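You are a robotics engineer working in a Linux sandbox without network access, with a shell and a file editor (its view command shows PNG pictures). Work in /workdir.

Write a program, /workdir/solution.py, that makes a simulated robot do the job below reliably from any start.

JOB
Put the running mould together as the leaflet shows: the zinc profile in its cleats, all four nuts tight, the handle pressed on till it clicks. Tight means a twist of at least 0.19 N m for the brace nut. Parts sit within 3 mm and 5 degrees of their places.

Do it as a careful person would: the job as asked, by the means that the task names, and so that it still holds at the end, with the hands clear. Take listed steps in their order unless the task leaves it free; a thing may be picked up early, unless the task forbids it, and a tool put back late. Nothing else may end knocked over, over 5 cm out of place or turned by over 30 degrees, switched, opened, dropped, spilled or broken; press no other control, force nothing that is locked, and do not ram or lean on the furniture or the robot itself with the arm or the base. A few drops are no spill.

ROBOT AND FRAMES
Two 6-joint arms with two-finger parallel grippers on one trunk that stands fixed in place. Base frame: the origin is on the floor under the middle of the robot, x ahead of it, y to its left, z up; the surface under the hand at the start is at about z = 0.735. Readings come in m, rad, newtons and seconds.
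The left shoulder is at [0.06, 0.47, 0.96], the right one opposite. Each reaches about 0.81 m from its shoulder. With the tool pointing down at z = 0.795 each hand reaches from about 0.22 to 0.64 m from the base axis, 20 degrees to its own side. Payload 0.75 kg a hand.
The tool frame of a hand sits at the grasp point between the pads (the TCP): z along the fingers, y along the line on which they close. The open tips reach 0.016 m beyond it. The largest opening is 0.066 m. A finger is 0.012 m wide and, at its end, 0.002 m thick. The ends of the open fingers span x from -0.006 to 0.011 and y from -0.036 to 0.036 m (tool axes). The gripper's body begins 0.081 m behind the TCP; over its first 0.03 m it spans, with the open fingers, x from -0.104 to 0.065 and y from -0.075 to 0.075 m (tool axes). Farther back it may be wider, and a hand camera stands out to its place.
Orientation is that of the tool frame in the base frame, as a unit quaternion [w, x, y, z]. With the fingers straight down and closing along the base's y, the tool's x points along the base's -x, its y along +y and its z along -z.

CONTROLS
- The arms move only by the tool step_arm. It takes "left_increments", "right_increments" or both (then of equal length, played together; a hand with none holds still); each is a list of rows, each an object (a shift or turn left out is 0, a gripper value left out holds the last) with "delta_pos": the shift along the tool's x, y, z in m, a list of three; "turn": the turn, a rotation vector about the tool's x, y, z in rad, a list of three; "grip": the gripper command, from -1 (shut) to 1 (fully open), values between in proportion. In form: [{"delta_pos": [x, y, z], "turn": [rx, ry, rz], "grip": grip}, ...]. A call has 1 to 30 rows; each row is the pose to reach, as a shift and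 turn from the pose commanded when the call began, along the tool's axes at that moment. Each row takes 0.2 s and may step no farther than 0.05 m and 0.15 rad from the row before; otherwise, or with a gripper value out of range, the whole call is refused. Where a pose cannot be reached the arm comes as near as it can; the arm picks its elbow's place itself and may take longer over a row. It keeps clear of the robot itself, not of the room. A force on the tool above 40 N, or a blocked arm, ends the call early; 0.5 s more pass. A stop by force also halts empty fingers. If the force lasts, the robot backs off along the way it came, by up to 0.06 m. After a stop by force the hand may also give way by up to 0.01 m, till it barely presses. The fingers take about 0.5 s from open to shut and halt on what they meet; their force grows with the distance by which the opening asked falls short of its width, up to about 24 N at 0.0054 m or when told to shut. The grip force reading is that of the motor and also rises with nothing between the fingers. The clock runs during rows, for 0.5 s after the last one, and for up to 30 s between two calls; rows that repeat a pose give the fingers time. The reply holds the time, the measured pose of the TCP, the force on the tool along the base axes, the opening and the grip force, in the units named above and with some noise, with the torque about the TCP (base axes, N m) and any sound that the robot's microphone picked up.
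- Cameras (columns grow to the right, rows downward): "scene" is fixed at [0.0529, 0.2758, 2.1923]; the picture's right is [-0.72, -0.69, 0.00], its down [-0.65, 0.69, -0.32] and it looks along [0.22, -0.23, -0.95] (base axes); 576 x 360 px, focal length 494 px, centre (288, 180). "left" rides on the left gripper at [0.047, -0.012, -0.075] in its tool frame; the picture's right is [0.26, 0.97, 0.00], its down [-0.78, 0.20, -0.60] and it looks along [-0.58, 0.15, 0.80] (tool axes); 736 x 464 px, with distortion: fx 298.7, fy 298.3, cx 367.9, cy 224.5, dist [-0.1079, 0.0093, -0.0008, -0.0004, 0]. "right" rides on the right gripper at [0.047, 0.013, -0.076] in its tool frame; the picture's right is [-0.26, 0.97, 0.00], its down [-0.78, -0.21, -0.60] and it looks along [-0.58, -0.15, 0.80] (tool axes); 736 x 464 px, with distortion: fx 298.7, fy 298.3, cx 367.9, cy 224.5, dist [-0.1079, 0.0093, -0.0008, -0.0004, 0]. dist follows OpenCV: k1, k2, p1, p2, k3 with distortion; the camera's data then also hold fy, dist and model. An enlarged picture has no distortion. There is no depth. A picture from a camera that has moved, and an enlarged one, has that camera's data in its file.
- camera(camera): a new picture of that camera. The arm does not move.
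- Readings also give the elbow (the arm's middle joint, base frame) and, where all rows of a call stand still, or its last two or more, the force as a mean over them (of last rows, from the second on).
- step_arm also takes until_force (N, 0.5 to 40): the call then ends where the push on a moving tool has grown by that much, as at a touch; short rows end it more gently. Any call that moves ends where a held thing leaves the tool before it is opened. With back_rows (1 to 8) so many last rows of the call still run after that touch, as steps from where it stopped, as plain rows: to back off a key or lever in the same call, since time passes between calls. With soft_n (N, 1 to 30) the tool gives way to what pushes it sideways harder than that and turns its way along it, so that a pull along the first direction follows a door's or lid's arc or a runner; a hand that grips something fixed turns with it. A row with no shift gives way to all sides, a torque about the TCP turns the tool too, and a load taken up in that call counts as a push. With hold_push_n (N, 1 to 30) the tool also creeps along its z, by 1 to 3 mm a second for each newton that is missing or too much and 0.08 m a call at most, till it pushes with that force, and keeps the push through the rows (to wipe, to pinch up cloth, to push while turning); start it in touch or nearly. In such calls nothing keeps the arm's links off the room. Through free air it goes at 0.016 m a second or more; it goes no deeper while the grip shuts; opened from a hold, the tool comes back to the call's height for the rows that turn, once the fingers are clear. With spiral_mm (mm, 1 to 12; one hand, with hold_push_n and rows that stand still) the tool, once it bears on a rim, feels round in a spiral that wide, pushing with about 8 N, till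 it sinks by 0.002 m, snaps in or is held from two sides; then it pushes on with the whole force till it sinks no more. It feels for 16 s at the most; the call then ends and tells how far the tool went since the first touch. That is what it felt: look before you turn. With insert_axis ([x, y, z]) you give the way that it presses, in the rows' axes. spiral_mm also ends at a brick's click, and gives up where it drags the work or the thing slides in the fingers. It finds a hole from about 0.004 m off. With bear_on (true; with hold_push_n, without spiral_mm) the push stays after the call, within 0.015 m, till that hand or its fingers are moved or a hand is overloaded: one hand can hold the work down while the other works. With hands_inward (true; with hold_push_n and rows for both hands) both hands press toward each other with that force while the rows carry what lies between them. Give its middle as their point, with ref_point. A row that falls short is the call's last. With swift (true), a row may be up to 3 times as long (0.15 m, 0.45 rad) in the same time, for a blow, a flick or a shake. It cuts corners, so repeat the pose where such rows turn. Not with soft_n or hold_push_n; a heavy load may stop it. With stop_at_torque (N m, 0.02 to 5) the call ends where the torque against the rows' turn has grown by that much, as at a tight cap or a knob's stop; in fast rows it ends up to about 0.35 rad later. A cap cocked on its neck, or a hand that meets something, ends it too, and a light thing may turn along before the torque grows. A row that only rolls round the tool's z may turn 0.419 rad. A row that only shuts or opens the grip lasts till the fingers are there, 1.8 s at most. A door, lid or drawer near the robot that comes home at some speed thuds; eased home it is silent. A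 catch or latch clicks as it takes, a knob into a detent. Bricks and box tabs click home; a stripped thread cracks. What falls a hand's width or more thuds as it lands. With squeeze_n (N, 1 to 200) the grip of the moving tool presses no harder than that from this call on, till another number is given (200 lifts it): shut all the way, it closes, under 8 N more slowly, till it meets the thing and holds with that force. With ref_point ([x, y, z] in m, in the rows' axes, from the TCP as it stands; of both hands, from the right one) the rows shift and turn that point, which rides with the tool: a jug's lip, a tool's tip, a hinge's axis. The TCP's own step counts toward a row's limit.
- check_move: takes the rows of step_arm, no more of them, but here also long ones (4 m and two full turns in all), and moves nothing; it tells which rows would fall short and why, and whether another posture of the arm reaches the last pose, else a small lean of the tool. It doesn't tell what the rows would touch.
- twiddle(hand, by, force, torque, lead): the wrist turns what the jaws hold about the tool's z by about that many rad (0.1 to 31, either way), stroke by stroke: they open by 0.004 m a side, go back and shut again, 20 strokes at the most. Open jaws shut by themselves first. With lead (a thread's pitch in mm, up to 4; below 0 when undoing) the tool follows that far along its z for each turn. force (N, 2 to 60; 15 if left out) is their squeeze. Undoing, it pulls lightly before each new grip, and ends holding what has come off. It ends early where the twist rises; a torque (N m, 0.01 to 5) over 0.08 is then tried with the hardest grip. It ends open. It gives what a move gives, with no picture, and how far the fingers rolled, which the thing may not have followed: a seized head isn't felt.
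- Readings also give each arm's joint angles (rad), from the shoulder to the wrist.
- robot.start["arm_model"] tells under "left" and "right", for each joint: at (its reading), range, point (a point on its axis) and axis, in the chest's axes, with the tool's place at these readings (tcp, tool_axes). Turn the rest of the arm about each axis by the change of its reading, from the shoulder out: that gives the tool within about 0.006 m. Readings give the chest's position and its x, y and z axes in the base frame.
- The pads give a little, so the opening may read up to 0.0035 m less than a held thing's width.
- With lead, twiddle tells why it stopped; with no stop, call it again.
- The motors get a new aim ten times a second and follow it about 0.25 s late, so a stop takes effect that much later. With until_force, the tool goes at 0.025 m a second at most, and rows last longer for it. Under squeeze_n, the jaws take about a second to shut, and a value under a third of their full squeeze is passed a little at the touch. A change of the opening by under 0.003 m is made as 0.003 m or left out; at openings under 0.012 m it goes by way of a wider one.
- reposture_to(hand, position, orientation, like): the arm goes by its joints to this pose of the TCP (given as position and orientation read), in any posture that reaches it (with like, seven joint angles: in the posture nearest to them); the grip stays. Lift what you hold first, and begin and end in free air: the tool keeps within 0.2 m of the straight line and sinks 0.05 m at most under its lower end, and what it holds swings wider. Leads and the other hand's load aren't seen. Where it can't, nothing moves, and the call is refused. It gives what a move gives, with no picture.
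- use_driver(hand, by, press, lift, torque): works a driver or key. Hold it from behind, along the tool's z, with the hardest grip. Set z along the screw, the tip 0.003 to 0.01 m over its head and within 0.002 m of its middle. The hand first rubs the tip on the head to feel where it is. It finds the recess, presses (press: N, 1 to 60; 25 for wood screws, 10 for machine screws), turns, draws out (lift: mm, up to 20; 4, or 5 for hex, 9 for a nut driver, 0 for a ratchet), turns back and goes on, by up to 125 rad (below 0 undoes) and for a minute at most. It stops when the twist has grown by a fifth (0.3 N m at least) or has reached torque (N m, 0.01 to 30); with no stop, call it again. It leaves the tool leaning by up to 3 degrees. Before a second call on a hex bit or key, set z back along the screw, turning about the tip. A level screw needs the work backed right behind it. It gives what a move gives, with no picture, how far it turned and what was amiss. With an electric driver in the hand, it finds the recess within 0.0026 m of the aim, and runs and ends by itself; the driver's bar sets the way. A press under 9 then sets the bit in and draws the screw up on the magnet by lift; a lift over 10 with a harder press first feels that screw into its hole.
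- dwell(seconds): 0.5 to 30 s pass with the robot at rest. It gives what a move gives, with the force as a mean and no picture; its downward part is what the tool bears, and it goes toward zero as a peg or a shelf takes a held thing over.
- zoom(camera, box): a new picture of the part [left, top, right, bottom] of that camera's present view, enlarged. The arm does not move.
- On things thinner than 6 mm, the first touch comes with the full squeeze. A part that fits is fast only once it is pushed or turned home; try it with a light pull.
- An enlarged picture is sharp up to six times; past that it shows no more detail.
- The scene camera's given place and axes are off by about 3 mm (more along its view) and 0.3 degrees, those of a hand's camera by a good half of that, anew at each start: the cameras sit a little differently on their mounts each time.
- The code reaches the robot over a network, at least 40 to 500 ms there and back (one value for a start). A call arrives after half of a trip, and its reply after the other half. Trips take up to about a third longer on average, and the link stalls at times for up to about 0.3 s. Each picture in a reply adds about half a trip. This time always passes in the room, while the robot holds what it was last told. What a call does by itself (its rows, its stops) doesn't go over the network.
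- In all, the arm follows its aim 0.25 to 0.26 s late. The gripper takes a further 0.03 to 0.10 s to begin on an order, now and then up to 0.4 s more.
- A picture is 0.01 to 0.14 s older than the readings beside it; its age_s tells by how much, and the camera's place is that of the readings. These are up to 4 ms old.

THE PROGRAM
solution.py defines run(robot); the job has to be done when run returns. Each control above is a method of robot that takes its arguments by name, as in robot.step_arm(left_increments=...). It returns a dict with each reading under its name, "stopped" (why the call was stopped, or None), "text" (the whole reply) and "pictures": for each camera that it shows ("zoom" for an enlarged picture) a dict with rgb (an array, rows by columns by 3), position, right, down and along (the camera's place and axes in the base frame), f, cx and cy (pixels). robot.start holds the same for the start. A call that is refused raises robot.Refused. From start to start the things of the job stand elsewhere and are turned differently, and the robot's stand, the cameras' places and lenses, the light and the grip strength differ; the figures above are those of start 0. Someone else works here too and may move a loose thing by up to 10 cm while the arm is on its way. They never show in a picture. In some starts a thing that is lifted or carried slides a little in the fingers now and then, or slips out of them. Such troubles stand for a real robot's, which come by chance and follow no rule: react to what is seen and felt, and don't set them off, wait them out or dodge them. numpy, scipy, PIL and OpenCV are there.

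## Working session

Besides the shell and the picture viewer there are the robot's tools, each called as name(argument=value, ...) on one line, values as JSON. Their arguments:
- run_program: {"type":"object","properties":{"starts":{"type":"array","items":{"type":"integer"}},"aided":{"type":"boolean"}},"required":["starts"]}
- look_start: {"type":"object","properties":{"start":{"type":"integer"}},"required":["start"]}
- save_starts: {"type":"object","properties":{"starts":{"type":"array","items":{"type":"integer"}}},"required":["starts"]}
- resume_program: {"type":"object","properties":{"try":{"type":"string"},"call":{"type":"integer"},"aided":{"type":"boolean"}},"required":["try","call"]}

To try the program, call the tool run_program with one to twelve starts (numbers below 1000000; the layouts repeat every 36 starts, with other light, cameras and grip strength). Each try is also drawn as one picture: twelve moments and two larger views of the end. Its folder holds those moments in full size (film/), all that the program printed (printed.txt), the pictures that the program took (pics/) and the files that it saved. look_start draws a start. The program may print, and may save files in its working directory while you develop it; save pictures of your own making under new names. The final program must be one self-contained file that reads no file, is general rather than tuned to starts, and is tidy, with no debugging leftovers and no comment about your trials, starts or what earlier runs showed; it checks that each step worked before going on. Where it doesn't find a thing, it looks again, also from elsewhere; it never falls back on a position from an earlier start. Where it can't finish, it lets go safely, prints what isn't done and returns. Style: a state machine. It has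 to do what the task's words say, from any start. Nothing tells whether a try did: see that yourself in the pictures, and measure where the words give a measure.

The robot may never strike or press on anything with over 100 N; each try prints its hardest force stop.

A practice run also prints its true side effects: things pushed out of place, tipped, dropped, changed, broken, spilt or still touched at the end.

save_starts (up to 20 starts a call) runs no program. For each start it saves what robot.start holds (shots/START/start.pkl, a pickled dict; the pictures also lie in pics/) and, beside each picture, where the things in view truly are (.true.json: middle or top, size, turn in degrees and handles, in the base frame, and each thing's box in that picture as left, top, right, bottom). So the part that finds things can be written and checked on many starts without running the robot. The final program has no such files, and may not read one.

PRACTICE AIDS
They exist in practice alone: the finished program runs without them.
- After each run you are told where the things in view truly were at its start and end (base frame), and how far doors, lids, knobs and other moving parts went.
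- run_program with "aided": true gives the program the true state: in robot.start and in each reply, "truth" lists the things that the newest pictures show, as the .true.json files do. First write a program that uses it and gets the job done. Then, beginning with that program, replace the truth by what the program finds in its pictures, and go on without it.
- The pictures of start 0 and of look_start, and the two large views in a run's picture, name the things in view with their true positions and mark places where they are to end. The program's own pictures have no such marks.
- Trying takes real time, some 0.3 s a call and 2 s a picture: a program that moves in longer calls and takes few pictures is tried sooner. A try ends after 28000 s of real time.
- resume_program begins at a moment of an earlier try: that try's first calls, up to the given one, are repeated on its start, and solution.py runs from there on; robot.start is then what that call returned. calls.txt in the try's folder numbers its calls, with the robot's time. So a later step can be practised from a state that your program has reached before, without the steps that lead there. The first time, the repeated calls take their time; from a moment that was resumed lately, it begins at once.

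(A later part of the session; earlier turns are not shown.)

```bash
cd /workdir && cat src/e_arm.py src/f_space.py
```

```text
# ---------------------------------------------------------------- the arms

LINKS = np.array([(0, 0, 0), (0, 0, 0), (0.06, 0, 0.3), (0, 0, 0.3), (0, 0, 0), (0, 0, 0)])
WRIST_TO_TOOL = 0.1997
LOWEST = np.array([-0.9, -1.6, 0.5, -2.4, -1.7, -2.85])
HIGHEST = np.array([1.9, 1.21, 2.9, 2.4, 2.1, 2.85])
STRAIGHT = 0.25  # the wrist does no work while it is bent by less than this
HOME = np.array([0.0, -0.25, 1.8, 0.0, 1.55, 0.0])
SAG = np.array([0.5, 26, 5, 0, 1, 0]) * 1e-3  # a joint rests within its FRICTION of this far from its aim
FRICTION = np.array([2.5, 21.5, 4, 1, 1, 2]) * 1e-3
LEARN = 0.4
DOWN = spin(Y, np.pi)
OPEN = 0.066


class Arm:
    """An arm: its kinematics with the errors learnt so far, and moves that allow for its joints' friction."""

    def __init__(self, rig, scene, side):
        self.rig, self.scene, self.side = rig, scene, side
        start, sign = rig.robot.start, 1 if side == 'right' else -1
        self.sign = sign
        self.shoulder = np.array(start['chest position']) + (0.06, -0.47 * sign, 0)
        self.axes = np.array([sign * Z, Y, Y, sign * Z, Y, sign * Z])
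        self.errors = np.zeros(9)
        self.span = scene.enrol(self, 9)
        scene.fade(self.span, 0, np.r_[np.array([0.6, 0.5, 0.6, 2, 2.2, 3]) * DEG, np.full(3, 3.5 * MM)])
        self.hand = Node(scene, self, pose(), sigmas(0.5, 0.12))
        self.q = None
        self.read(start)
        self.lens_place = carry(inv(self.reading), start['pictures'][side]['position'])
        self.camera = Node(scene, self.hand, shift(self.lens_place), sigmas(1.8, 0.3))
        self.view = Picture(start['pictures'][side], self)
        self.aim, self.synced = self.q.copy(), False
        self.sag = SAG
        self.load_width = 0
        scene.arms.append(self)

    def frames(self, q):
        """The frames of the six joints and of the tool, without the errors."""
        frames = [shift(self.shoulder)]
        for k in range(6):
            frames.append(frames[-1] @ shift(LINKS[k]) @ spin(self.axes[k], q[..., k]))
        return frames[1:] + [frames[-1] @ shift(WRIST_TO_TOOL * Z)]

    def solve(self, T, like=None):
        """Joint angles for a pose of the tool, without the errors; NaN beyond reach.

        The wrist bends the same way as in the joint angles 'like', or else the way that suits best.
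        """
        wrist = T[..., :3, 3] - T[..., :3, 2] * WRIST_TO_TOOL - self.shoulder
        upper, fore, kink = norm(LINKS[2]), norm(LINKS[3]), np.arctan2(LINKS[2, 0], LINKS[2, 2])
        cosine = (norm(wrist) ** 2 - upper ** 2 - fore ** 2) / (2 * upper * fore)
        bend = np.arccos(np.clip(cosine, -1, 1))
        swing = np.arctan2(wrist[..., 1], wrist[..., 0])
        pitch = (np.arctan2(norm(wrist[..., :2]), wrist[..., 2]) - kink
                 - np.arctan2(fore * np.sin(bend), upper + fore * np.cos(bend)))
        rest = inv(spin(Z, swing) @ spin(Y, pitch + bend + kink)) @ T
        sign = self.sign
        q = np.stack([sign * swing, pitch, bend + kink, sign * np.arctan2(rest[..., 1, 2], rest[..., 0, 2]),
                      np.arccos(np.clip(rest[..., 2, 2], -1, 1)), sign * np.arctan2(rest[..., 2, 1], -rest[..., 2, 0])], -1)
        q = np.where(np.abs(cosine)[..., None] > 1, np.nan, q)
        flipped = q * (1, 1, 1, 1, -1, 1) - np.pi * np.sign(q) * (0, 0, 0, 1, 0, 1)
        flip = self.margin(q) < np.minimum(self.margin(flipped), 0.3) if like is None else like[..., 4] < 0
        return np.where(np.asarray(flip)[..., None], flipped, q)

    def tool_at(self, q):
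        return shift(self.errors[6:]) @ self.frames(q + self.errors[:6])[-1] @ self.hand.local

    def joints_for(self, T, like=None):
        return self.solve(shift(-self.errors[6:]) @ T @ inv(self.hand.local), like) - self.errors[:6]

    @staticmethod
    def margin(q):
        """How far the joints are from their limits; negative beyond them."""
        limits = np.minimum(q - LOWEST, HIGHEST - q).min(-1)
        return np.nan_to_num(np.minimum(limits, np.abs(q[..., 4]) - STRAIGHT), nan=-1.0)

    def read(self, reply):
        w, x, y, z = reply[self.side + '_orientation']
        self.reading = pose(Rotation.from_quat([x, y, z, w]).as_matrix(), reply[self.side + '_position'])
        self.width, self.squeeze = reply[self.side + '_width'], reply[self.side + '_grasp_force']
        self.force, self.moment = np.array(reply[self.side + '_wrist_force']), np.array(reply[self.side + '_moment'])
        rough = np.delete(reply[self.side + '_joint angles'], 2)
        q = self.solve(self.reading, rough)
        q = q if np.all(np.abs(q - rough) < 0.05) else rough
        if self.q is not None:
            kept = np.exp(-np.sum(np.maximum(np.abs(q - self.q) - 0.002, 0)) / 1.2)
            self.scene.fade(self.hand.span, kept, sigmas(0.5, 0.12))
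            self.hand.local = nudged(pose(), kept * offset(pose(), self.hand.local))
        self.q = q
        self.remainder = inv(self.frames(q)[-1]) @ self.reading
        self.correct(np.zeros(9))

    def correct(self, x):
        self.errors = self.errors + x
        self.joints = shift(self.errors[6:]) @ np.array(self.frames(self.q + self.errors[:6]))
        self.world = self.joints[-1] @ self.remainder

    def twists(self, about):
        axes = np.einsum('kij,kj->ki', self.joints[:6, :3, :3], self.axes)
        matrix = np.zeros((6, len(self.scene.covariance)))
        matrix[:, self.span] = np.c_[np.c_[np.cross(axes, about - self.joints[:6, :3, 3]), axes].T, np.eye(6)[:, :3]]
        return matrix

    @property
    def tool(self):
        return self.hand.world

    @property
    def load(self):
        return next((part for part in self.scene.parts if part.parent is self.hand), None)

    def bodies(self):
        tool = self.tool
        fingers = [(FINGERS[side], tool @ shift(side * self.width / 2 * Y)) for side in (-1, 1)]
        return fingers + [(PALM, tool), ([FOREARM], self.joints[2])]

    def send(self, aims, width=None, **options):
        """Commands these joint angles, a row for each."""
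        for first in range(0, len(aims), 30):
            chunk = np.array(aims[first:first + 30])
            steps = inv(self.frames(self.aim)[-1]) @ self.frames(chunk)[-1]
            rows = [{'delta_pos': step[:3, 3].tolist(), 'turn': turn_of(step).tolist()} for step in steps]
            if width is not None:
                for row in rows:
                    row['grip'] = float(np.clip(2 * width / OPEN - 1, -1, 1))
            reply = self.rig.call('step_arm', **{self.side + '_increments': rows}, **options)
            self.aim = chunk[-1]
            if reply['stopped']:
                self.lose_aim()
            part = self.load
            if part and self.width < 0.4 * self.load_width:
                part.lose()
                raise Failed('the %s slipped out of the fingers' % part.name)
            if reply['stopped']:
                break
        return reply

    def lose_aim(self):
        self.aim, self.synced = self.q - SAG, False

    def sync(self):
        """Commands the aim outright, as increments drift and a stop loses it. The hand has to be in free air."""
        if not self.synced:
            self.aim = np.clip(self.q - SAG - FRICTION, LOWEST - 0.1, HIGHEST + 0.05)
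        T = self.frames(self.aim)[-1]
        self.rig.call('reposture_to', hand=self.side, position=T[:3, 3].tolist(),
                      orientation=np.roll(Rotation.from_matrix(T[:3, :3]).as_quat(), 1).tolist(),
                      like=np.insert(self.aim, 2, 0).tolist())
        self.synced = True

    def paced(self, aims, pace):
        """The same way from the present aim, in rows of at most pace metres."""
        rows, last = [], self.aim
        for aim in aims:
            trace = self.frames(last + np.linspace(0, 1, 9)[:, None] * (aim - last))[-1]
            steps = offset(trace[:-1], trace[1:])
            count = int(np.ceil(8 * max(norm(steps[:, :3]).max() / pace, norm(steps[:, 3:]).max() / 0.13, 1e-3)))
            rows += [last + (aim - last) * (k + 1) / count for k in range(count)]
            last = aim
        return rows

    def follow(self, path, pace=0.04, width=None, **options):
        """Goes through these joint angles, each commanded beyond by what its friction will hold back."""
        aims, last, resting = [], self.q, self.q
        lag = np.clip(self.q - self.aim, self.sag - FRICTION, self.sag + FRICTION)
        for q in path:
            moving = np.abs(q - resting) > 8e-4
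            before, lag = lag, np.where(moving, self.sag - np.sign(q - resting) * FRICTION, lag)
            aims += [last - lag, q - lag] if np.abs(lag - before).max() > 0.01 else [q - lag]
            last, resting = q, np.where(moving, q, resting)
        aims = self.paced(aims, pace)
        return self.send(aims + aims[-1:], width, **options)

    def glide(self, goal, pace=0.01, width=None, **options):
        """Takes the tool along a straight line to the goal."""
        whole = offset(self.tool, goal)
        count = int(np.ceil(norm(whole[:3]) / pace + 1e-6))
        path = self.joints_for(nudged(self.tool, np.outer(np.arange(1, count + 1) / count, whole)), self.q)
        if self.margin(path[-1]) < -0.15 or np.isnan(path).any():
            raise Failed('out of the %s hand\'s reach' % self.side)
        return self.follow(path, 2 * pace, width, **options)

    def rise(self, height):
        """Takes the tool straight up, as far towards this height as it reaches."""
        goals = shift(np.outer(np.linspace(height, 0, 12), Z)) @ self.tool
        self.glide(goals[np.argmax(self.margin(self.joints_for(goals, self.q)) > min(self.margin(self.q), 0) - 0.05)])

    def edge(self, goal, point, free=True):
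        """One small step that brings a point of the tool's frame to where the goal puts it, by the surest joints.

        In free air the joints' sag is learnt from how far they went.
        """
        here = carry(self.tool, point)
        weights = 1 / sigmas((0.25, 0.25, 0.6), (0.5, 0.5, 0.2))
        wanted = np.r_[carry(goal, point) - here, offset(self.tool, goal)[3:]] * weights
        slopes = self.twists(here)[:, self.span][:, :6] * weights[:, None]
        choices = []
        for shoulder, elbow in itertools.product((0, 1), (0, 1)):
            used = slopes * (1, shoulder, elbow, 1, 1, 1)
            change = np.linalg.solve(used.T @ used + np.eye(6) / 0.025 ** 2, used.T @ wanted)
            reverses = change[1] * (self.q - self.aim - self.sag)[1] > 0
            choices.append((np.sum((used @ change - wanted) ** 2) + 0.5 * shoulder + 2.5 * elbow + 5 * reverses, change))
        change = min(choices, key=lambda choice: choice[0])[1]
        way = np.sign(change) * (np.abs(change) > np.array([0.6, 0.5, 1, 1, 1, 1.5]) * 1e-3)
        aim = np.where(way, self.q + change - self.sag + way * FRICTION, self.aim)
        if not self.send(self.paced([aim], 0.015))['stopped'] and free:
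            lag = self.q - self.aim
            sag = self.sag + LEARN * np.abs(way) * np.clip(lag - self.sag + way * FRICTION, -0.01, 0.01)
            self.sag = np.clip(sag, SAG - 0.02, SAG + 0.02)

    def settle(self, goal, point, within, tries=8):
        """Edges until a point of the tool's frame is where the goal puts it. Gives the miss, with height counting less."""
        for attempt in range(tries + 1):
            miss = norm((carry(goal, point) - carry(self.tool, point)) * (1, 1, 0.4))
            if attempt == tries or self.force[2] > 18 or (miss < within and norm(offset(self.tool, goal)[3:] * (1, 1, 2.5)) < 1 * DEG):
                return miss
            self.edge(goal, point)

    def grip(self, width, **options):
        return self.send([self.aim] * 3, width, **options)


class Rig:
    """The robot with both arms; every reply updates their readings."""

    def __init__(self, robot, scene):
        self.robot, self.clicks = robot, 0
        self.left, self.right = self.arms = [Arm(self, scene, side) for side in ('left', 'right')]

    def call(self, control, **arguments):
        reply = getattr(self.robot, control)(**arguments)
        self.clicks += any(sound in reply['text'].partition('heard')[2] for sound in ('click', 'snap'))
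        for arm in self.arms:
            if arm.side + '_position' in reply:
                arm.read(reply)
        return reply

    def other(self, arm):
        return self.left if arm is self.right else self.right

    def photograph(self, arm):
        return Picture(self.call('camera', camera=arm.side)['pictures'][arm.side], arm)

    def enlarge(self, arm, point, radius):
        """An enlarged picture of what lies within the radius of the point."""
        view = arm.view
        half = view.size * np.clip(radius * view.focal[1] / norm(point - arm.camera.place) / view.size[1], 0.085, 0.49)
        middle = np.clip(view.project(point), half, view.size - half)
        area = np.r_[middle - half, middle + half].astype(int).tolist()
        return Picture(self.call('zoom', camera=arm.side, box=area)['pictures']['zoom'], arm)


# ---------------------------------------------------------------- free space and paths

def skin(solids, spacing):
    """Points on the pieces' surfaces, about spacing mm apart."""
    points = []
    for a, b, c in np.concatenate([solid.triangles for solid in solids]):
        steps = np.linspace(0, 1, int(max(norm(b - a), norm(c - a)) / (spacing * MM) * 1.5) + 2)
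        u, v = (w.reshape(-1, 1) for w in np.meshgrid(steps, steps))
        points.append((a + u * (b - a) + v * (c - a))[(u + v)[:, 0] < 1.001])
    points = np.concatenate([solid.corners for solid in solids] + points)
    return points[np.unique(np.round(points / (spacing * MM)), axis=0, return_index=True)[1]]


FINGER_SKIN = {side: np.concatenate([skin(FINGERS[side][:1], 5), skin(FINGERS[side][1:], 10)]) for side in (-1, 1)}
PALM_SKIN = np.concatenate([skin(PALM[:2] + [CAMERA_CASE], 11), skin(PALM[2:], 30)])
FOREARM_SKIN = skin([FOREARM], 35)


def gaps(points, bodies, standing=True, far=0.04):
    """Least distance, up to 'far', of each set of points from the bodies. Standing bodies reach down to the floor."""
    flat = points.reshape(-1, 3)
    gap = np.full(len(flat), far)

    def beyond(subset, corners):
        low, high = corners.min(0) - standing * Z, corners.max(0)
        distance = np.maximum(low - flat[subset], flat[subset] - high).max(1)
        return subset[distance < gap[subset]], distance[distance < gap[subset]]

    for solids, T in bodies:
        pieces = [carry(T, solid.corners) for solid in solids]
        top = max(corners[:, 2].max() for corners in pieces)
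        near = beyond(np.flatnonzero(flat[:, 2] < top + far), np.concatenate(pieces))[0]
        for solid, corners in zip(solids, pieces):
            subset, distance = beyond(near, corners)
            if len(subset):
                planes = solid.planes @ inv(T)
                planes = planes[(planes[:, 2] > -0.3) | (not standing)]
                distance = np.maximum(distance, (flat[subset] @ planes[:, :3].T + planes[:, 3]).max(1))
                gap[subset] = np.minimum(gap[subset], distance)
    return gap.reshape(points.shape[:-1]).min(-1)


def hand_room(T, width, obstacles, far=0.04):
    """The hand's least distance from the obstacles at each of these poses of the tool."""
    fingers = np.concatenate([FINGER_SKIN[side] + side * width / 2 * Y for side in (-1, 1)])
    return np.minimum(gaps(carry(T, fingers), obstacles, far=far), gaps(carry(T, PALM_SKIN), obstacles, far=far) - 5 * MM)


class Space:
    """Tells where a hand has room, and takes it there."""

    def __init__(self, rig, scene):
        self.rig, self.scene = rig, scene

    def obstacles(self, without=()):
        return [TRUNK] + [part.body for part in self.scene.parts if part.known and not part.held and part not in without]

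    @staticmethod
    def room(arm, q, width, obstacles, load=None, far=0.04):
        """The arm's least distance, up to 'far', from the obstacles at each of these sets of joint angles."""
        result = []
        for first in range(0, len(q), 200):
            some = q[first:first + 200]
            tool = arm.tool_at(some)
            rooms = [hand_room(tool, width, obstacles, far),
                     gaps(carry(arm.frames(some)[2], FOREARM_SKIN), obstacles, far=far) - 5 * MM]
            result.append(np.min(rooms if load is None else rooms + [gaps(carry(tool, load), obstacles, far=far)], 0))
        return np.concatenate(result) if result else np.zeros(0)

    def apart(self, arm, q, other_q=None):
        """The arm's least distance from the other arm at each of these sets of joint angles."""
        other = self.rig.other(arm)
        other_q = other.q if other_q is None else other_q
        tool = other.tool_at(other_q)
        bodies = [(FINGERS[side], tool @ shift(side * OPEN / 2 * Y)) for side in (-1, 1)]
        bodies += [(PALM + [CAMERA_CASE], tool), ([FOREARM], other.frames(other_q)[2])]
        bodies += [(other.load.solids, tool @ other.load.local)] if other.load else []
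        points = np.concatenate([PALM_SKIN] + [FINGER_SKIN[side][::4] + side * OPEN / 2 * Y for side in (-1, 1)])
        points = np.concatenate([carry(arm.tool_at(q), points), carry(arm.frames(q)[2], FOREARM_SKIN)], 1)
        return gaps(points, bodies, standing=False)

    @staticmethod
    def raised(arm, q, rise):
        """Joint angles that lift the tool by rise, and draw it towards the shoulder as far as the reach demands."""
        T = shift(rise * Z) @ arm.tool_at(q)
        inward = unit((arm.shoulder - T[:3, 3] + T[:3, 2] * WRIST_TO_TOOL) * (1, 1, 0))
        q = arm.joints_for(shift(np.outer(np.arange(0, 0.2, 0.002), inward)) @ T, q)
        q = q[np.argmax(np.nan_to_num(q[:, 2]) >= LOWEST[2])]
        return np.clip(q, LOWEST - 0.05, HIGHEST + 0.05)

    @staticmethod
    def bridged(stops):
        """The same stops, with two more wherever the wrist passes through straight, so that it does so alone."""
        result = stops[:1]
        for a, b in zip(stops, stops[1:]):
            if a[4] * b[4] < 0:
                middle = a + (b - a) * a[4] / (a[4] - b[4])
                result += [middle + np.sign(end[4]) * STRAIGHT * np.eye(6)[4] for end in (a, b)]
            result.append(b)
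        return np.array(result)

    def ways(self, arm, goal):
        """Stops on the way to these joint angles: none, then ever higher ones, then detours, which have to be better."""
        ends, random = (arm.q, goal), self.scene.random
        yield [], 0
        for height in (0.88, 0.93, 0.98, 1.03, 1.08):
            yield [self.raised(arm, q, max(height - arm.tool_at(q)[2, 3], 0)) for q in ends], 0
        for _ in range(80):
            first, last = (self.raised(arm, q, random.uniform(0, 0.2)) for q in ends)
            middle = np.average([first, last, HOME], 0, random.uniform(size=3)) + random.normal(0, 0.25, 6)
            if arm.margin(middle) > 0:
                yield [first, middle, last], 6 * MM

    def route(self, arm, goal):
        """The plainest way to these joint angles that is well clear of everything."""
        ends = arm.tool_at(np.array([arm.q, goal]))
        load = carry(arm.load.local, skin(arm.load.solids, 10)) if arm.load else None
        obstacles, best = self.obstacles(), (-np.inf, None)
        for stops, handicap in self.ways(arm, goal):
            if best[0] >= -handicap:
                break
            if np.isnan(stops).any():
                continue
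            stops = self.bridged([arm.q] + stops + [goal])
            way = np.concatenate([np.linspace(a, b, int(np.abs(b - a).max() / 0.04) + 2) for a, b in zip(stops, stops[1:])])
            room = np.minimum(self.room(arm, way, arm.width, obstacles, load), self.apart(arm, way))
            strayed = norm(arm.tool_at(way)[:, None, :2, 3] - ends[:, :2, 3])
            wanted = np.minimum(room[[0, -1]] + 0.3 * strayed - 2 * MM, 0.022).min(1)
            best = max(best, ((room - wanted).min(), list(stops[1:])), key=lambda choice: choice[0])
        if best[0] < -0.014 or self.apart(arm, goal[None])[0] < 5 * MM:
            raise Failed('no free way for the %s hand' % arm.side)
        return best[1]

    def travel(self, arm, goal, width=None):
        """Takes the hand through free air to these joint angles."""
        for _ in range(3):
            if not arm.synced:
                arm.sync()
            arm.sag = SAG
            reply = arm.follow(self.route(arm, goal), *((0.025, None) if arm.load else (0.04, width)))
            if not reply['stopped'] and np.abs(arm.q - goal).max() < 0.06:
                return
            arm.synced = False
        raise Failed('the %s hand did not get to its place' % arm.side)

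    def park(self, but=None):
        """Takes the hands out of the way, the one that is nearer to its rest first."""
        for arm in sorted(self.rig.arms, key=lambda arm: norm(arm.tool[:3, 3] - arm.tool_at(HOME)[:3, 3])):
            if arm is not but and np.abs(arm.q - HOME).max() > 0.1:
                self.travel(arm, HOME)
```

```bash
cd /workdir && cat src/g_eyes.py
```

```text
# ---------------------------------------------------------------- looking

BOARD_TOP = 0.744
BOARD_HALF = np.array([0.1795, 0.45])
FLAT = sigmas((1, 1, 0.02), (0.01, 0.01, 0.6))
# Where the large parts stand in the kit, on the board: x, y and z in mm, and the heading in degrees.
KIT = {'slipper': (-5.5, 70, 0, 0), 'stock': (89.6, -251, 0, 0), 'zinc': (4.6, -295.7, 0, 0),
       'long brace': (94.6, 300.5, 8, 91), 'short brace': (34.6, 300.5, 8, 88)}
# Views of the board's left half: the point in mm, the distance in m, and slant, bearing and lean in degrees.
SURVEY = [((20, 220), 0.47, 10, 35, 0), ((-90, 70), 0.34, 15, 10, 15), ((130, 110), 0.36, 35, -30, -10),
          ((130, 400), 0.33, 25, 50, 0), ((-90, 430), 0.30, 0, -25, 15), ((-110, 260), 0.30, 5, 85, -15),
          ((120, 270), 0.28, 45, 0, 12), ((-20, 90), 0.30, 25, -70, 0)]


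def attitude(bearing, tilt, lean=0.0):
    """The tool turned to a bearing, then tilted with its camera underneath, then leant sideways."""
    return spin(Z, bearing) @ spin(Y, -np.asarray(tilt)) @ spin(X, lean) @ DOWN


def bearing_of(way):
    return np.arctan2(way[..., 1], way[..., 0])


class Eyes:
    """Points the hand cameras, and keeps the scene up to date with what they see."""

    def __init__(self, rig, scene, space):
        self.rig, self.scene, self.space = rig, scene, space
        self.board = scene.named('board')

    def viewpoint(self, arm, point, distance, slant, bearing, lean=0.0, sight=13 * DEG, clear=None, others=()):
        """Joint angles for a view of the point that is as near to the one described as reach and room allow.

        The line of sight slants from the vertical, and passes the fingers at the angle 'sight' to the tool's axis.
        With 'clear', nothing farther than that from the point may block it.
        'Others' are joint angles that the other arm is going to have.
        """
        scale, tilted, turned = combinations((1, 0.85, 0.7, 1.2, 1.45), np.arange(-30, 31, 10) * DEG,
                                             np.arange(-90, 91, 15) * DEG)
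        T = attitude(bearing_of(point - arm.shoulder) + bearing + turned, slant - sight + tilted, lean)
        T = shift(point) @ T @ shift(-arm.lens_place - np.outer(scale * distance, (-np.sin(sight), 0, np.cos(sight))))
        q = arm.joints_for(T)
        usable, obstacles = arm.margin(q) > 0.1, self.space.obstacles()
        if clear is not None:
            ways = unit(carry(T, arm.lens_place) - point)
            bodies = obstacles + self.rig.other(arm).bodies()
            for start in point + 0.008 * np.array([X, -X, Y, -Y]):
                usable &= np.isinf(cast(bodies, start, ways, clear)[0])
        order = np.argsort(2 * np.abs(np.log(scale)) + 2 * np.abs(tilted) + 1.5 * np.abs(turned) + (q[:, 4] < 0))
        q = q[order[usable[order]]]
        for first in range(0, len(q), 12):
            some = q[first:first + 12]
            rooms = [self.space.apart(arm, some, other) for other in [self.rig.other(arm).q, *others]]
            free = np.min(rooms + [self.space.room(arm, some, OPEN, obstacles)], 0) > 0.025
            if free.any():
                return some[free][0]
        return None

    def picture(self, arm, point=None, radius=0.03):
        return self.rig.photograph(arm) if point is None else self.rig.enlarge(arm, point, radius)

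    def look(self, arm, point=None, radius=0.03):
        """Fits the scene to a new picture, enlarged if a point is given."""
        picture = self.picture(arm, point, radius)
        return picture, self.scene.absorb(picture)

    def sees(self, look, part, spread, pivot=None):
        """Whether the look shows the part; None if it is out of view. It may have strayed by many spreads."""
        picture, shares = look
        if shares.get(part) is None or shares[part] >= SEEN:
            return shares.get(part) and True
        covariance = self.scene.covariance.copy()
        for scale in (3, 8):
            part.loosen(scale * spread, pivot)
            if (self.scene.fit(picture, part, SEEN + 0.1) or 0) >= SEEN + 0.1:
                return True
        self.scene.covariance = covariance
        return False

    def watch_from_side(self, arm, point, others):
        """Points the other hand's camera at the place where this arm works. Gives that hand, if it has a view."""
        other = self.rig.other(arm)
        q = None if other.load else self.viewpoint(other, point, 0.3, 65 * DEG, 0, clear=0.025, others=others)
        if q is None:
            return None
        self.space.travel(other, q)
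        return other

    def views(self, point, distance, angles):
        """Takes the nearer hand to views of the point, one for each slant and bearing, and yields that hand."""
        arm = self.rig.left if point[1] > 0 else self.rig.right
        for slant, bearing in angles:
            for arm in (arm, self.rig.other(arm)):
                self.space.park(but=arm)
                q = self.viewpoint(arm, point, distance, slant * DEG, bearing * DEG, clear=0.03)
                if q is not None:
                    self.space.travel(arm, q)
                    yield arm
                    break

    # ------------------------------------------------------------ how things rest

    def ground(self, points):
        """Height of the board or the table under these points."""
        local = carry(inv(self.board.world), points)
        return self.board.place[2] - 9 * MM * np.any(np.abs(local[..., :2]) > BOARD_HALF, -1)

    def rested(self, part, T):
        """These poses of a part, lowered or raised until it lies on the board or the table."""
        corners = carry(T, part.corners)
        return shift(np.multiply.outer((self.ground(corners) - corners[..., 2]).max(-1), Z)) @ T

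    def settled(self, part, T):
        """The pose that a part comes to rest in when it is let go in pose T."""
        return self.rested(part, levelled(T) if angle_between(T[:3, 2], Z) < 45 * DEG else T)

    # ------------------------------------------------------------ finding things

    def find_board(self, picture):
        """Slides a drawing of the board and its large parts over the picture until their colours agree."""
        board, camera = self.board, picture.pose[:3, 3]
        board.local, board.known = shift((0.45, 0, BOARD_TOP)), True
        grid = combinations(np.arange(-0.19, 0.25, 0.012), np.arange(-0.52, 0.52, 0.012), [0]).T
        rays = unit(carry(board.world, grid) - camera)
        depth, colour = cast([part.body for part in self.scene.parts if part.known], camera, rays)
        met = np.isfinite(depth)
        points, colour = carry(inv(board.world), camera + rays[met] * depth[met, None]), tinted(colour[met])
        x, y, yaw = combinations(np.arange(0.25, 0.66, 0.012), np.arange(-0.24, 0.25, 0.012),
                                 np.arange(-12, 13, 6) * DEG)
        poses = shift(np.c_[x, y, np.full(len(x), BOARD_TOP)]) @ spin(Z, yaw)
        cells = combinations(np.arange(2, picture.size[0], 4), np.arange(2, picture.size[1], 4)).T
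        free = np.isinf(cast(picture.arm.bodies(), camera, picture.rays(cells))[0]).reshape(picture.size // 4).T
        scores = []
        for some in np.array_split(poses, 100):
            uv = picture.pixels(carry(inv(picture.pose) @ some, points))
            weight = cv2.remap(np.float32(free), np.float32(uv / 4), None, cv2.INTER_NEAREST)[..., None]
            seen, expected = (v - np.sum(v * weight, 1, keepdims=True) / (weight.sum(1, keepdims=True) + 1)
                              for v in (tinted(np.log(picture.sample(uv, 2))), colour))
            both, first, second = (np.sum(v * weight, (1, 2)) for v in (seen * expected, seen ** 2, expected ** 2))
            scores.append(both / np.sqrt(first * second + 1e3))
        board.attach(None, poses[np.argmax(np.concatenate(scores))], sigmas((25, 25, 1), (0.02, 0.02, 3)))
        board.known = (self.scene.fit(picture, board, 0.4) or 0) >= 0.4
        return board.known

    def locate_board(self):
        """Finds the board, and with it the large parts in their places in the kit."""
        for name, (x, y, z, yaw) in KIT.items():
            part = self.scene.named(name)
            part.attach(self.board, shift(np.array([x, y, z]) * MM) @ spin(Z, yaw * DEG),
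                        sigmas((2, 2, 0.05), (0.03, 1 if name == 'zinc' else 0.03, 1.5)))
            part.known = True
        for bearing, arm in itertools.product((35, 0, 70), self.rig.arms):
            self.space.park()
            point = np.array([0.43, -0.12 * arm.sign, BOARD_TOP])
            self.space.travel(arm, self.viewpoint(arm, point, 0.5, 10 * DEG, -arm.sign * bearing * DEG, sight=22 * DEG))
            picture = self.rig.photograph(arm)
            if self.find_board(picture):
                self.scene.absorb(picture)
                return
        raise Failed('the board is not to be seen')

    def survey(self, turn=0):
        """Pictures of the whole table from both hands. They also teach the scene the arms' errors."""
        pictures = []
        for arm in self.rig.arms:
            self.space.travel(self.rig.other(arm), HOME, OPEN)
            for (x, y), distance, slant, bearing, lean in SURVEY:
                point = carry(self.board.world, np.array([x, -arm.sign * y, 0]) * MM)
                q = self.viewpoint(arm, point, distance, slant * DEG, -arm.sign * (bearing + turn) * DEG,
                                   -arm.sign * lean * DEG, 22 * DEG)
                if q is not None:
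                    self.space.travel(arm, q, OPEN)
                    pictures.append(self.look(arm)[0].pin(self.board))
        return pictures

    def look_around(self, point, distance, angles):
        return [self.look(arm)[0].pin(self.board) for arm in self.views(point, distance, angles)]

    def colour_votes(self, pictures, points, without=()):
        """How clearly the pictures show each small part's colour at these points, and how many show them at all."""
        votes, views = np.zeros((3, len(points))), np.zeros(len(points))
        for picture in pictures:
            eye, bodies = picture.pose[:3, 3], self.scene.bodies(picture, without)
            uv, to = picture.project(points), points - eye
            k = np.flatnonzero(picture.inside(uv) & (angle_between(to, picture.pose[:3, 2]) < 1.1) & (norm(to) < 0.7))
            k = k[cast(bodies, eye, unit(to[k]))[0] > norm(to[k])]
            grid = combinations(np.arange(10, picture.size[0], 30), np.arange(10, picture.size[1], 30)).T
            bare = norm(cast(bodies, eye, picture.rays(grid))[1] - np.log(np.add(COLOURS['board'], 12))) < 0.01
            if len(k) and bare.sum() > 5:
                board = np.median(picture.sample(grid[None, bare], 1)[0], 0)
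                colour = np.log(picture.sample(uv[None, k], 1)[0] / board)
                red, blue = colour[:, 0] - colour[:, 1], colour[:, 2] - colour[:, 1]
                warmth, handle = red + 0.4 * blue, np.clip((red - 0.55) / 0.15, 0, 1)
                votes[:, k] += [np.clip((-warmth - 0.05) / 0.05, 0, 1),
                                np.clip((warmth - 0.07) / 0.06, 0, 1) * (1 - handle) * (blue < -0.5 * red), handle]
                views[k] += 1
        return dict(zip(('nut', 'pillar', 'handle'), votes / (views + 0.6))), views

    def candidates(self, pictures):
        """Spots where small parts may lie, the likeliest first, and the points of the table that no picture shows."""
        xs, ys = np.arange(-0.2, 0.27, 0.004), np.arange(-0.54, 0.54, 0.004)
        points = carry(self.board.world, combinations(xs, ys, [0]).T)
        points[:, 2] = self.ground(points) + 10 * MM
        votes, views = self.colour_votes(pictures, points)
        spots = []
        for kind, vote in votes.items():
            vote = cv2.GaussianBlur(vote.reshape(len(xs), len(ys)), (0, 0), 1.3).ravel()
            for _ in range(12):
                peak, distance = vote.max(), norm(points[:, :2] - points[vote.argmax(), :2])
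                if peak < 0.15:
                    break
                blob = (distance < (0.045 if kind == 'pillar' else 0.018)) & (vote > 0.75 * peak)
                spot = np.average(points[blob], 0, vote[blob])
                spots.append((peak, kind, spot))
                vote[(distance < 0.02) | blob | (norm(points - spot) < 0.02)] = 0
        return [(kind, spot) for _, kind, spot in sorted(spots, key=lambda entry: -entry[0])], points[views == 0]

    def recognise(self, part, pictures, spot):
        """Finds how a round part lies near the spot. Tries its usual posture first, then all the others."""
        usual = [(81, a) for a in range(0, 360, 15)] if part.kind == 'handle' else [(0, 0)]
        every = [(tilt, a) for tilt in range(0, 91 if part.kind == 'pillar' else 181, 15)
                 for a in np.linspace(0, 360, int(23 * np.sin(tilt * DEG)) + 1, endpoint=False)]
        reach = 0.021 if part.kind == 'pillar' else 0.015
        moves = shift(spot + combinations(*[np.arange(-reach, reach + MM, 0.003)] * 2, [0]).T)
        best = (0, None)
        for postures, enough in ((usual, 0.72), (every, 0.5)):
            ranked = []
            for tilt, bearing in postures:
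                poses = self.rested(part, moves @ spin(Z, bearing * DEG) @ spin(Y, tilt * DEG) @ shift(-part.middle))
                scores = np.zeros(len(poses))
                for picture in pictures:
                    body = part.solids, poses[len(poses) // 2]
                    outline = Outline(picture, [body], self.scene.bodies(picture, [part]), 70)
                    if len(outline) > 11:
                        scores += outline.scores(poses, 2 * MM * picture.focal[0] / norm(spot - picture.pose[:3, 3]))
                ranked.append((scores.max(), poses[scores.argmax()]))
            for _, T in sorted(ranked, key=lambda entry: -entry[0])[:5]:
                for spread in (sigmas((2, 2, 1), 5), sigmas(1, 3)):
                    part.move_to(self.board, T, spread)
                    shares = [self.scene.fit(picture, part, 0.3) for picture in pictures]
                    T = part.world
                best = max(best, (np.mean([s for s in shares if s is not None] or [0]), T), key=lambda entry: entry[0])
            if best[0] > enough:
                T = best[1]
                if angle_between(T[:3, 2], Z) < 7 * DEG and abs(T[2, 3] - self.ground(T[:3, 3])) < 3 * MM:
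                    part.move_to(self.board, self.settled(part, T), sigmas((1, 1, 0.2), 0.2))
                else:
                    part.move_to(self.board, T, sigmas(1, 2))
                return
        part.known = False

    def has_colour(self, part, pictures):
        points = part.centre + 6 * MM * np.array([X, -X, Y, -Y, Z, -Z])
        return self.colour_votes(pictures, points, [part])[0][part.kind].mean() > 0.15

    def slide_to_fit(self, part, pictures, T, reach, turn):
        """Finds a large part that stands as in pose T, but up to reach away and turned by up to turn."""
        step, centre = max(0.005, part.radius / 25), carry(T, part.middle)
        x, y, yaw = combinations(*[np.arange(-reach, reach + MM, step)] * 2, np.arange(-turn, turn + MM, 5 * DEG))
        poses = shift(centre + np.c_[x, y, 0 * x]) @ spin(Z, yaw) @ shift(-centre) @ T
        best, hint = (0.6, None), part.world
        part.move_to(self.board, T, FLAT)
        outlines = [self.scene.outline(picture, [part] + part.riders, 400) for picture in pictures]
        outlines = sorted((outline for outline in outlines if len(outline) > 25), key=len, reverse=True)[:3]
        for outline in outlines:
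            outline.keep(np.ones(len(outline)), 110)
            picture = outline.picture
            scores = outline.scores(poses, max(2, step * picture.focal[0] / norm(centre - picture.pose[:3, 3])))
            for _ in range(4):
                k = scores.argmax()
                part.move_to(self.board, poses[k], sigmas((4, 4, 0.1), (0.05, 0.05, 2.5)))
                shares = [self.scene.fit(other.picture, part) for other in [outline] + outlines][1:]
                share = np.mean([s for s in shares if s is not None] or [0])
                best = max(best, (share, part.world), key=lambda entry: entry[0])
                scores[(np.hypot(x - x[k], y - y[k]) < 3 * step) & (np.abs(yaw - yaw[k]) < 12 * DEG)] = -1
            if best[0] > 0.8:
                break
        part.move_to(self.board, hint if best[1] is None else best[1], sigmas((2, 2, 0.1), (0.05, 0.05, 1)))
        part.known = best[1] is not None

    def missing(self):
        return [part for part in self.scene.parts if not part.known and part.kind != 'leaflet']

    def search(self, pictures):
        """Finds the missing parts that the pictures show. Gives the points of the table that they do not show."""
        for part in self.missing():
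            if not part.round:
                level = levelled(part.world)
                for T, turn in ((level, 30 * DEG), (self.rested(part, level), 90 * DEG)):
                    if not part.known:
                        self.slide_to_fit(part, pictures, T, 0.12, turn)
        spots, unseen = self.candidates(pictures)
        for kind, spot in spots:
            parts = [part for part in self.missing() if part.kind == kind]
            if parts and self.colour_votes(pictures, spot[None])[0][kind][0] > 0.1:
                wide, enlarged = [], []
                for arm in self.views(spot, 0.22, ((30, 35), (50, -25))):
                    wide.append(self.look(arm)[0].pin(self.board))
                    enlarged.append(self.rig.enlarge(arm, spot, 0.045).pin(self.board))
                self.recognise(parts[0], enlarged, spot)
                if parts[0].known and not self.has_colour(parts[0], wide):
                    parts[0].lose()
        return unseen
```

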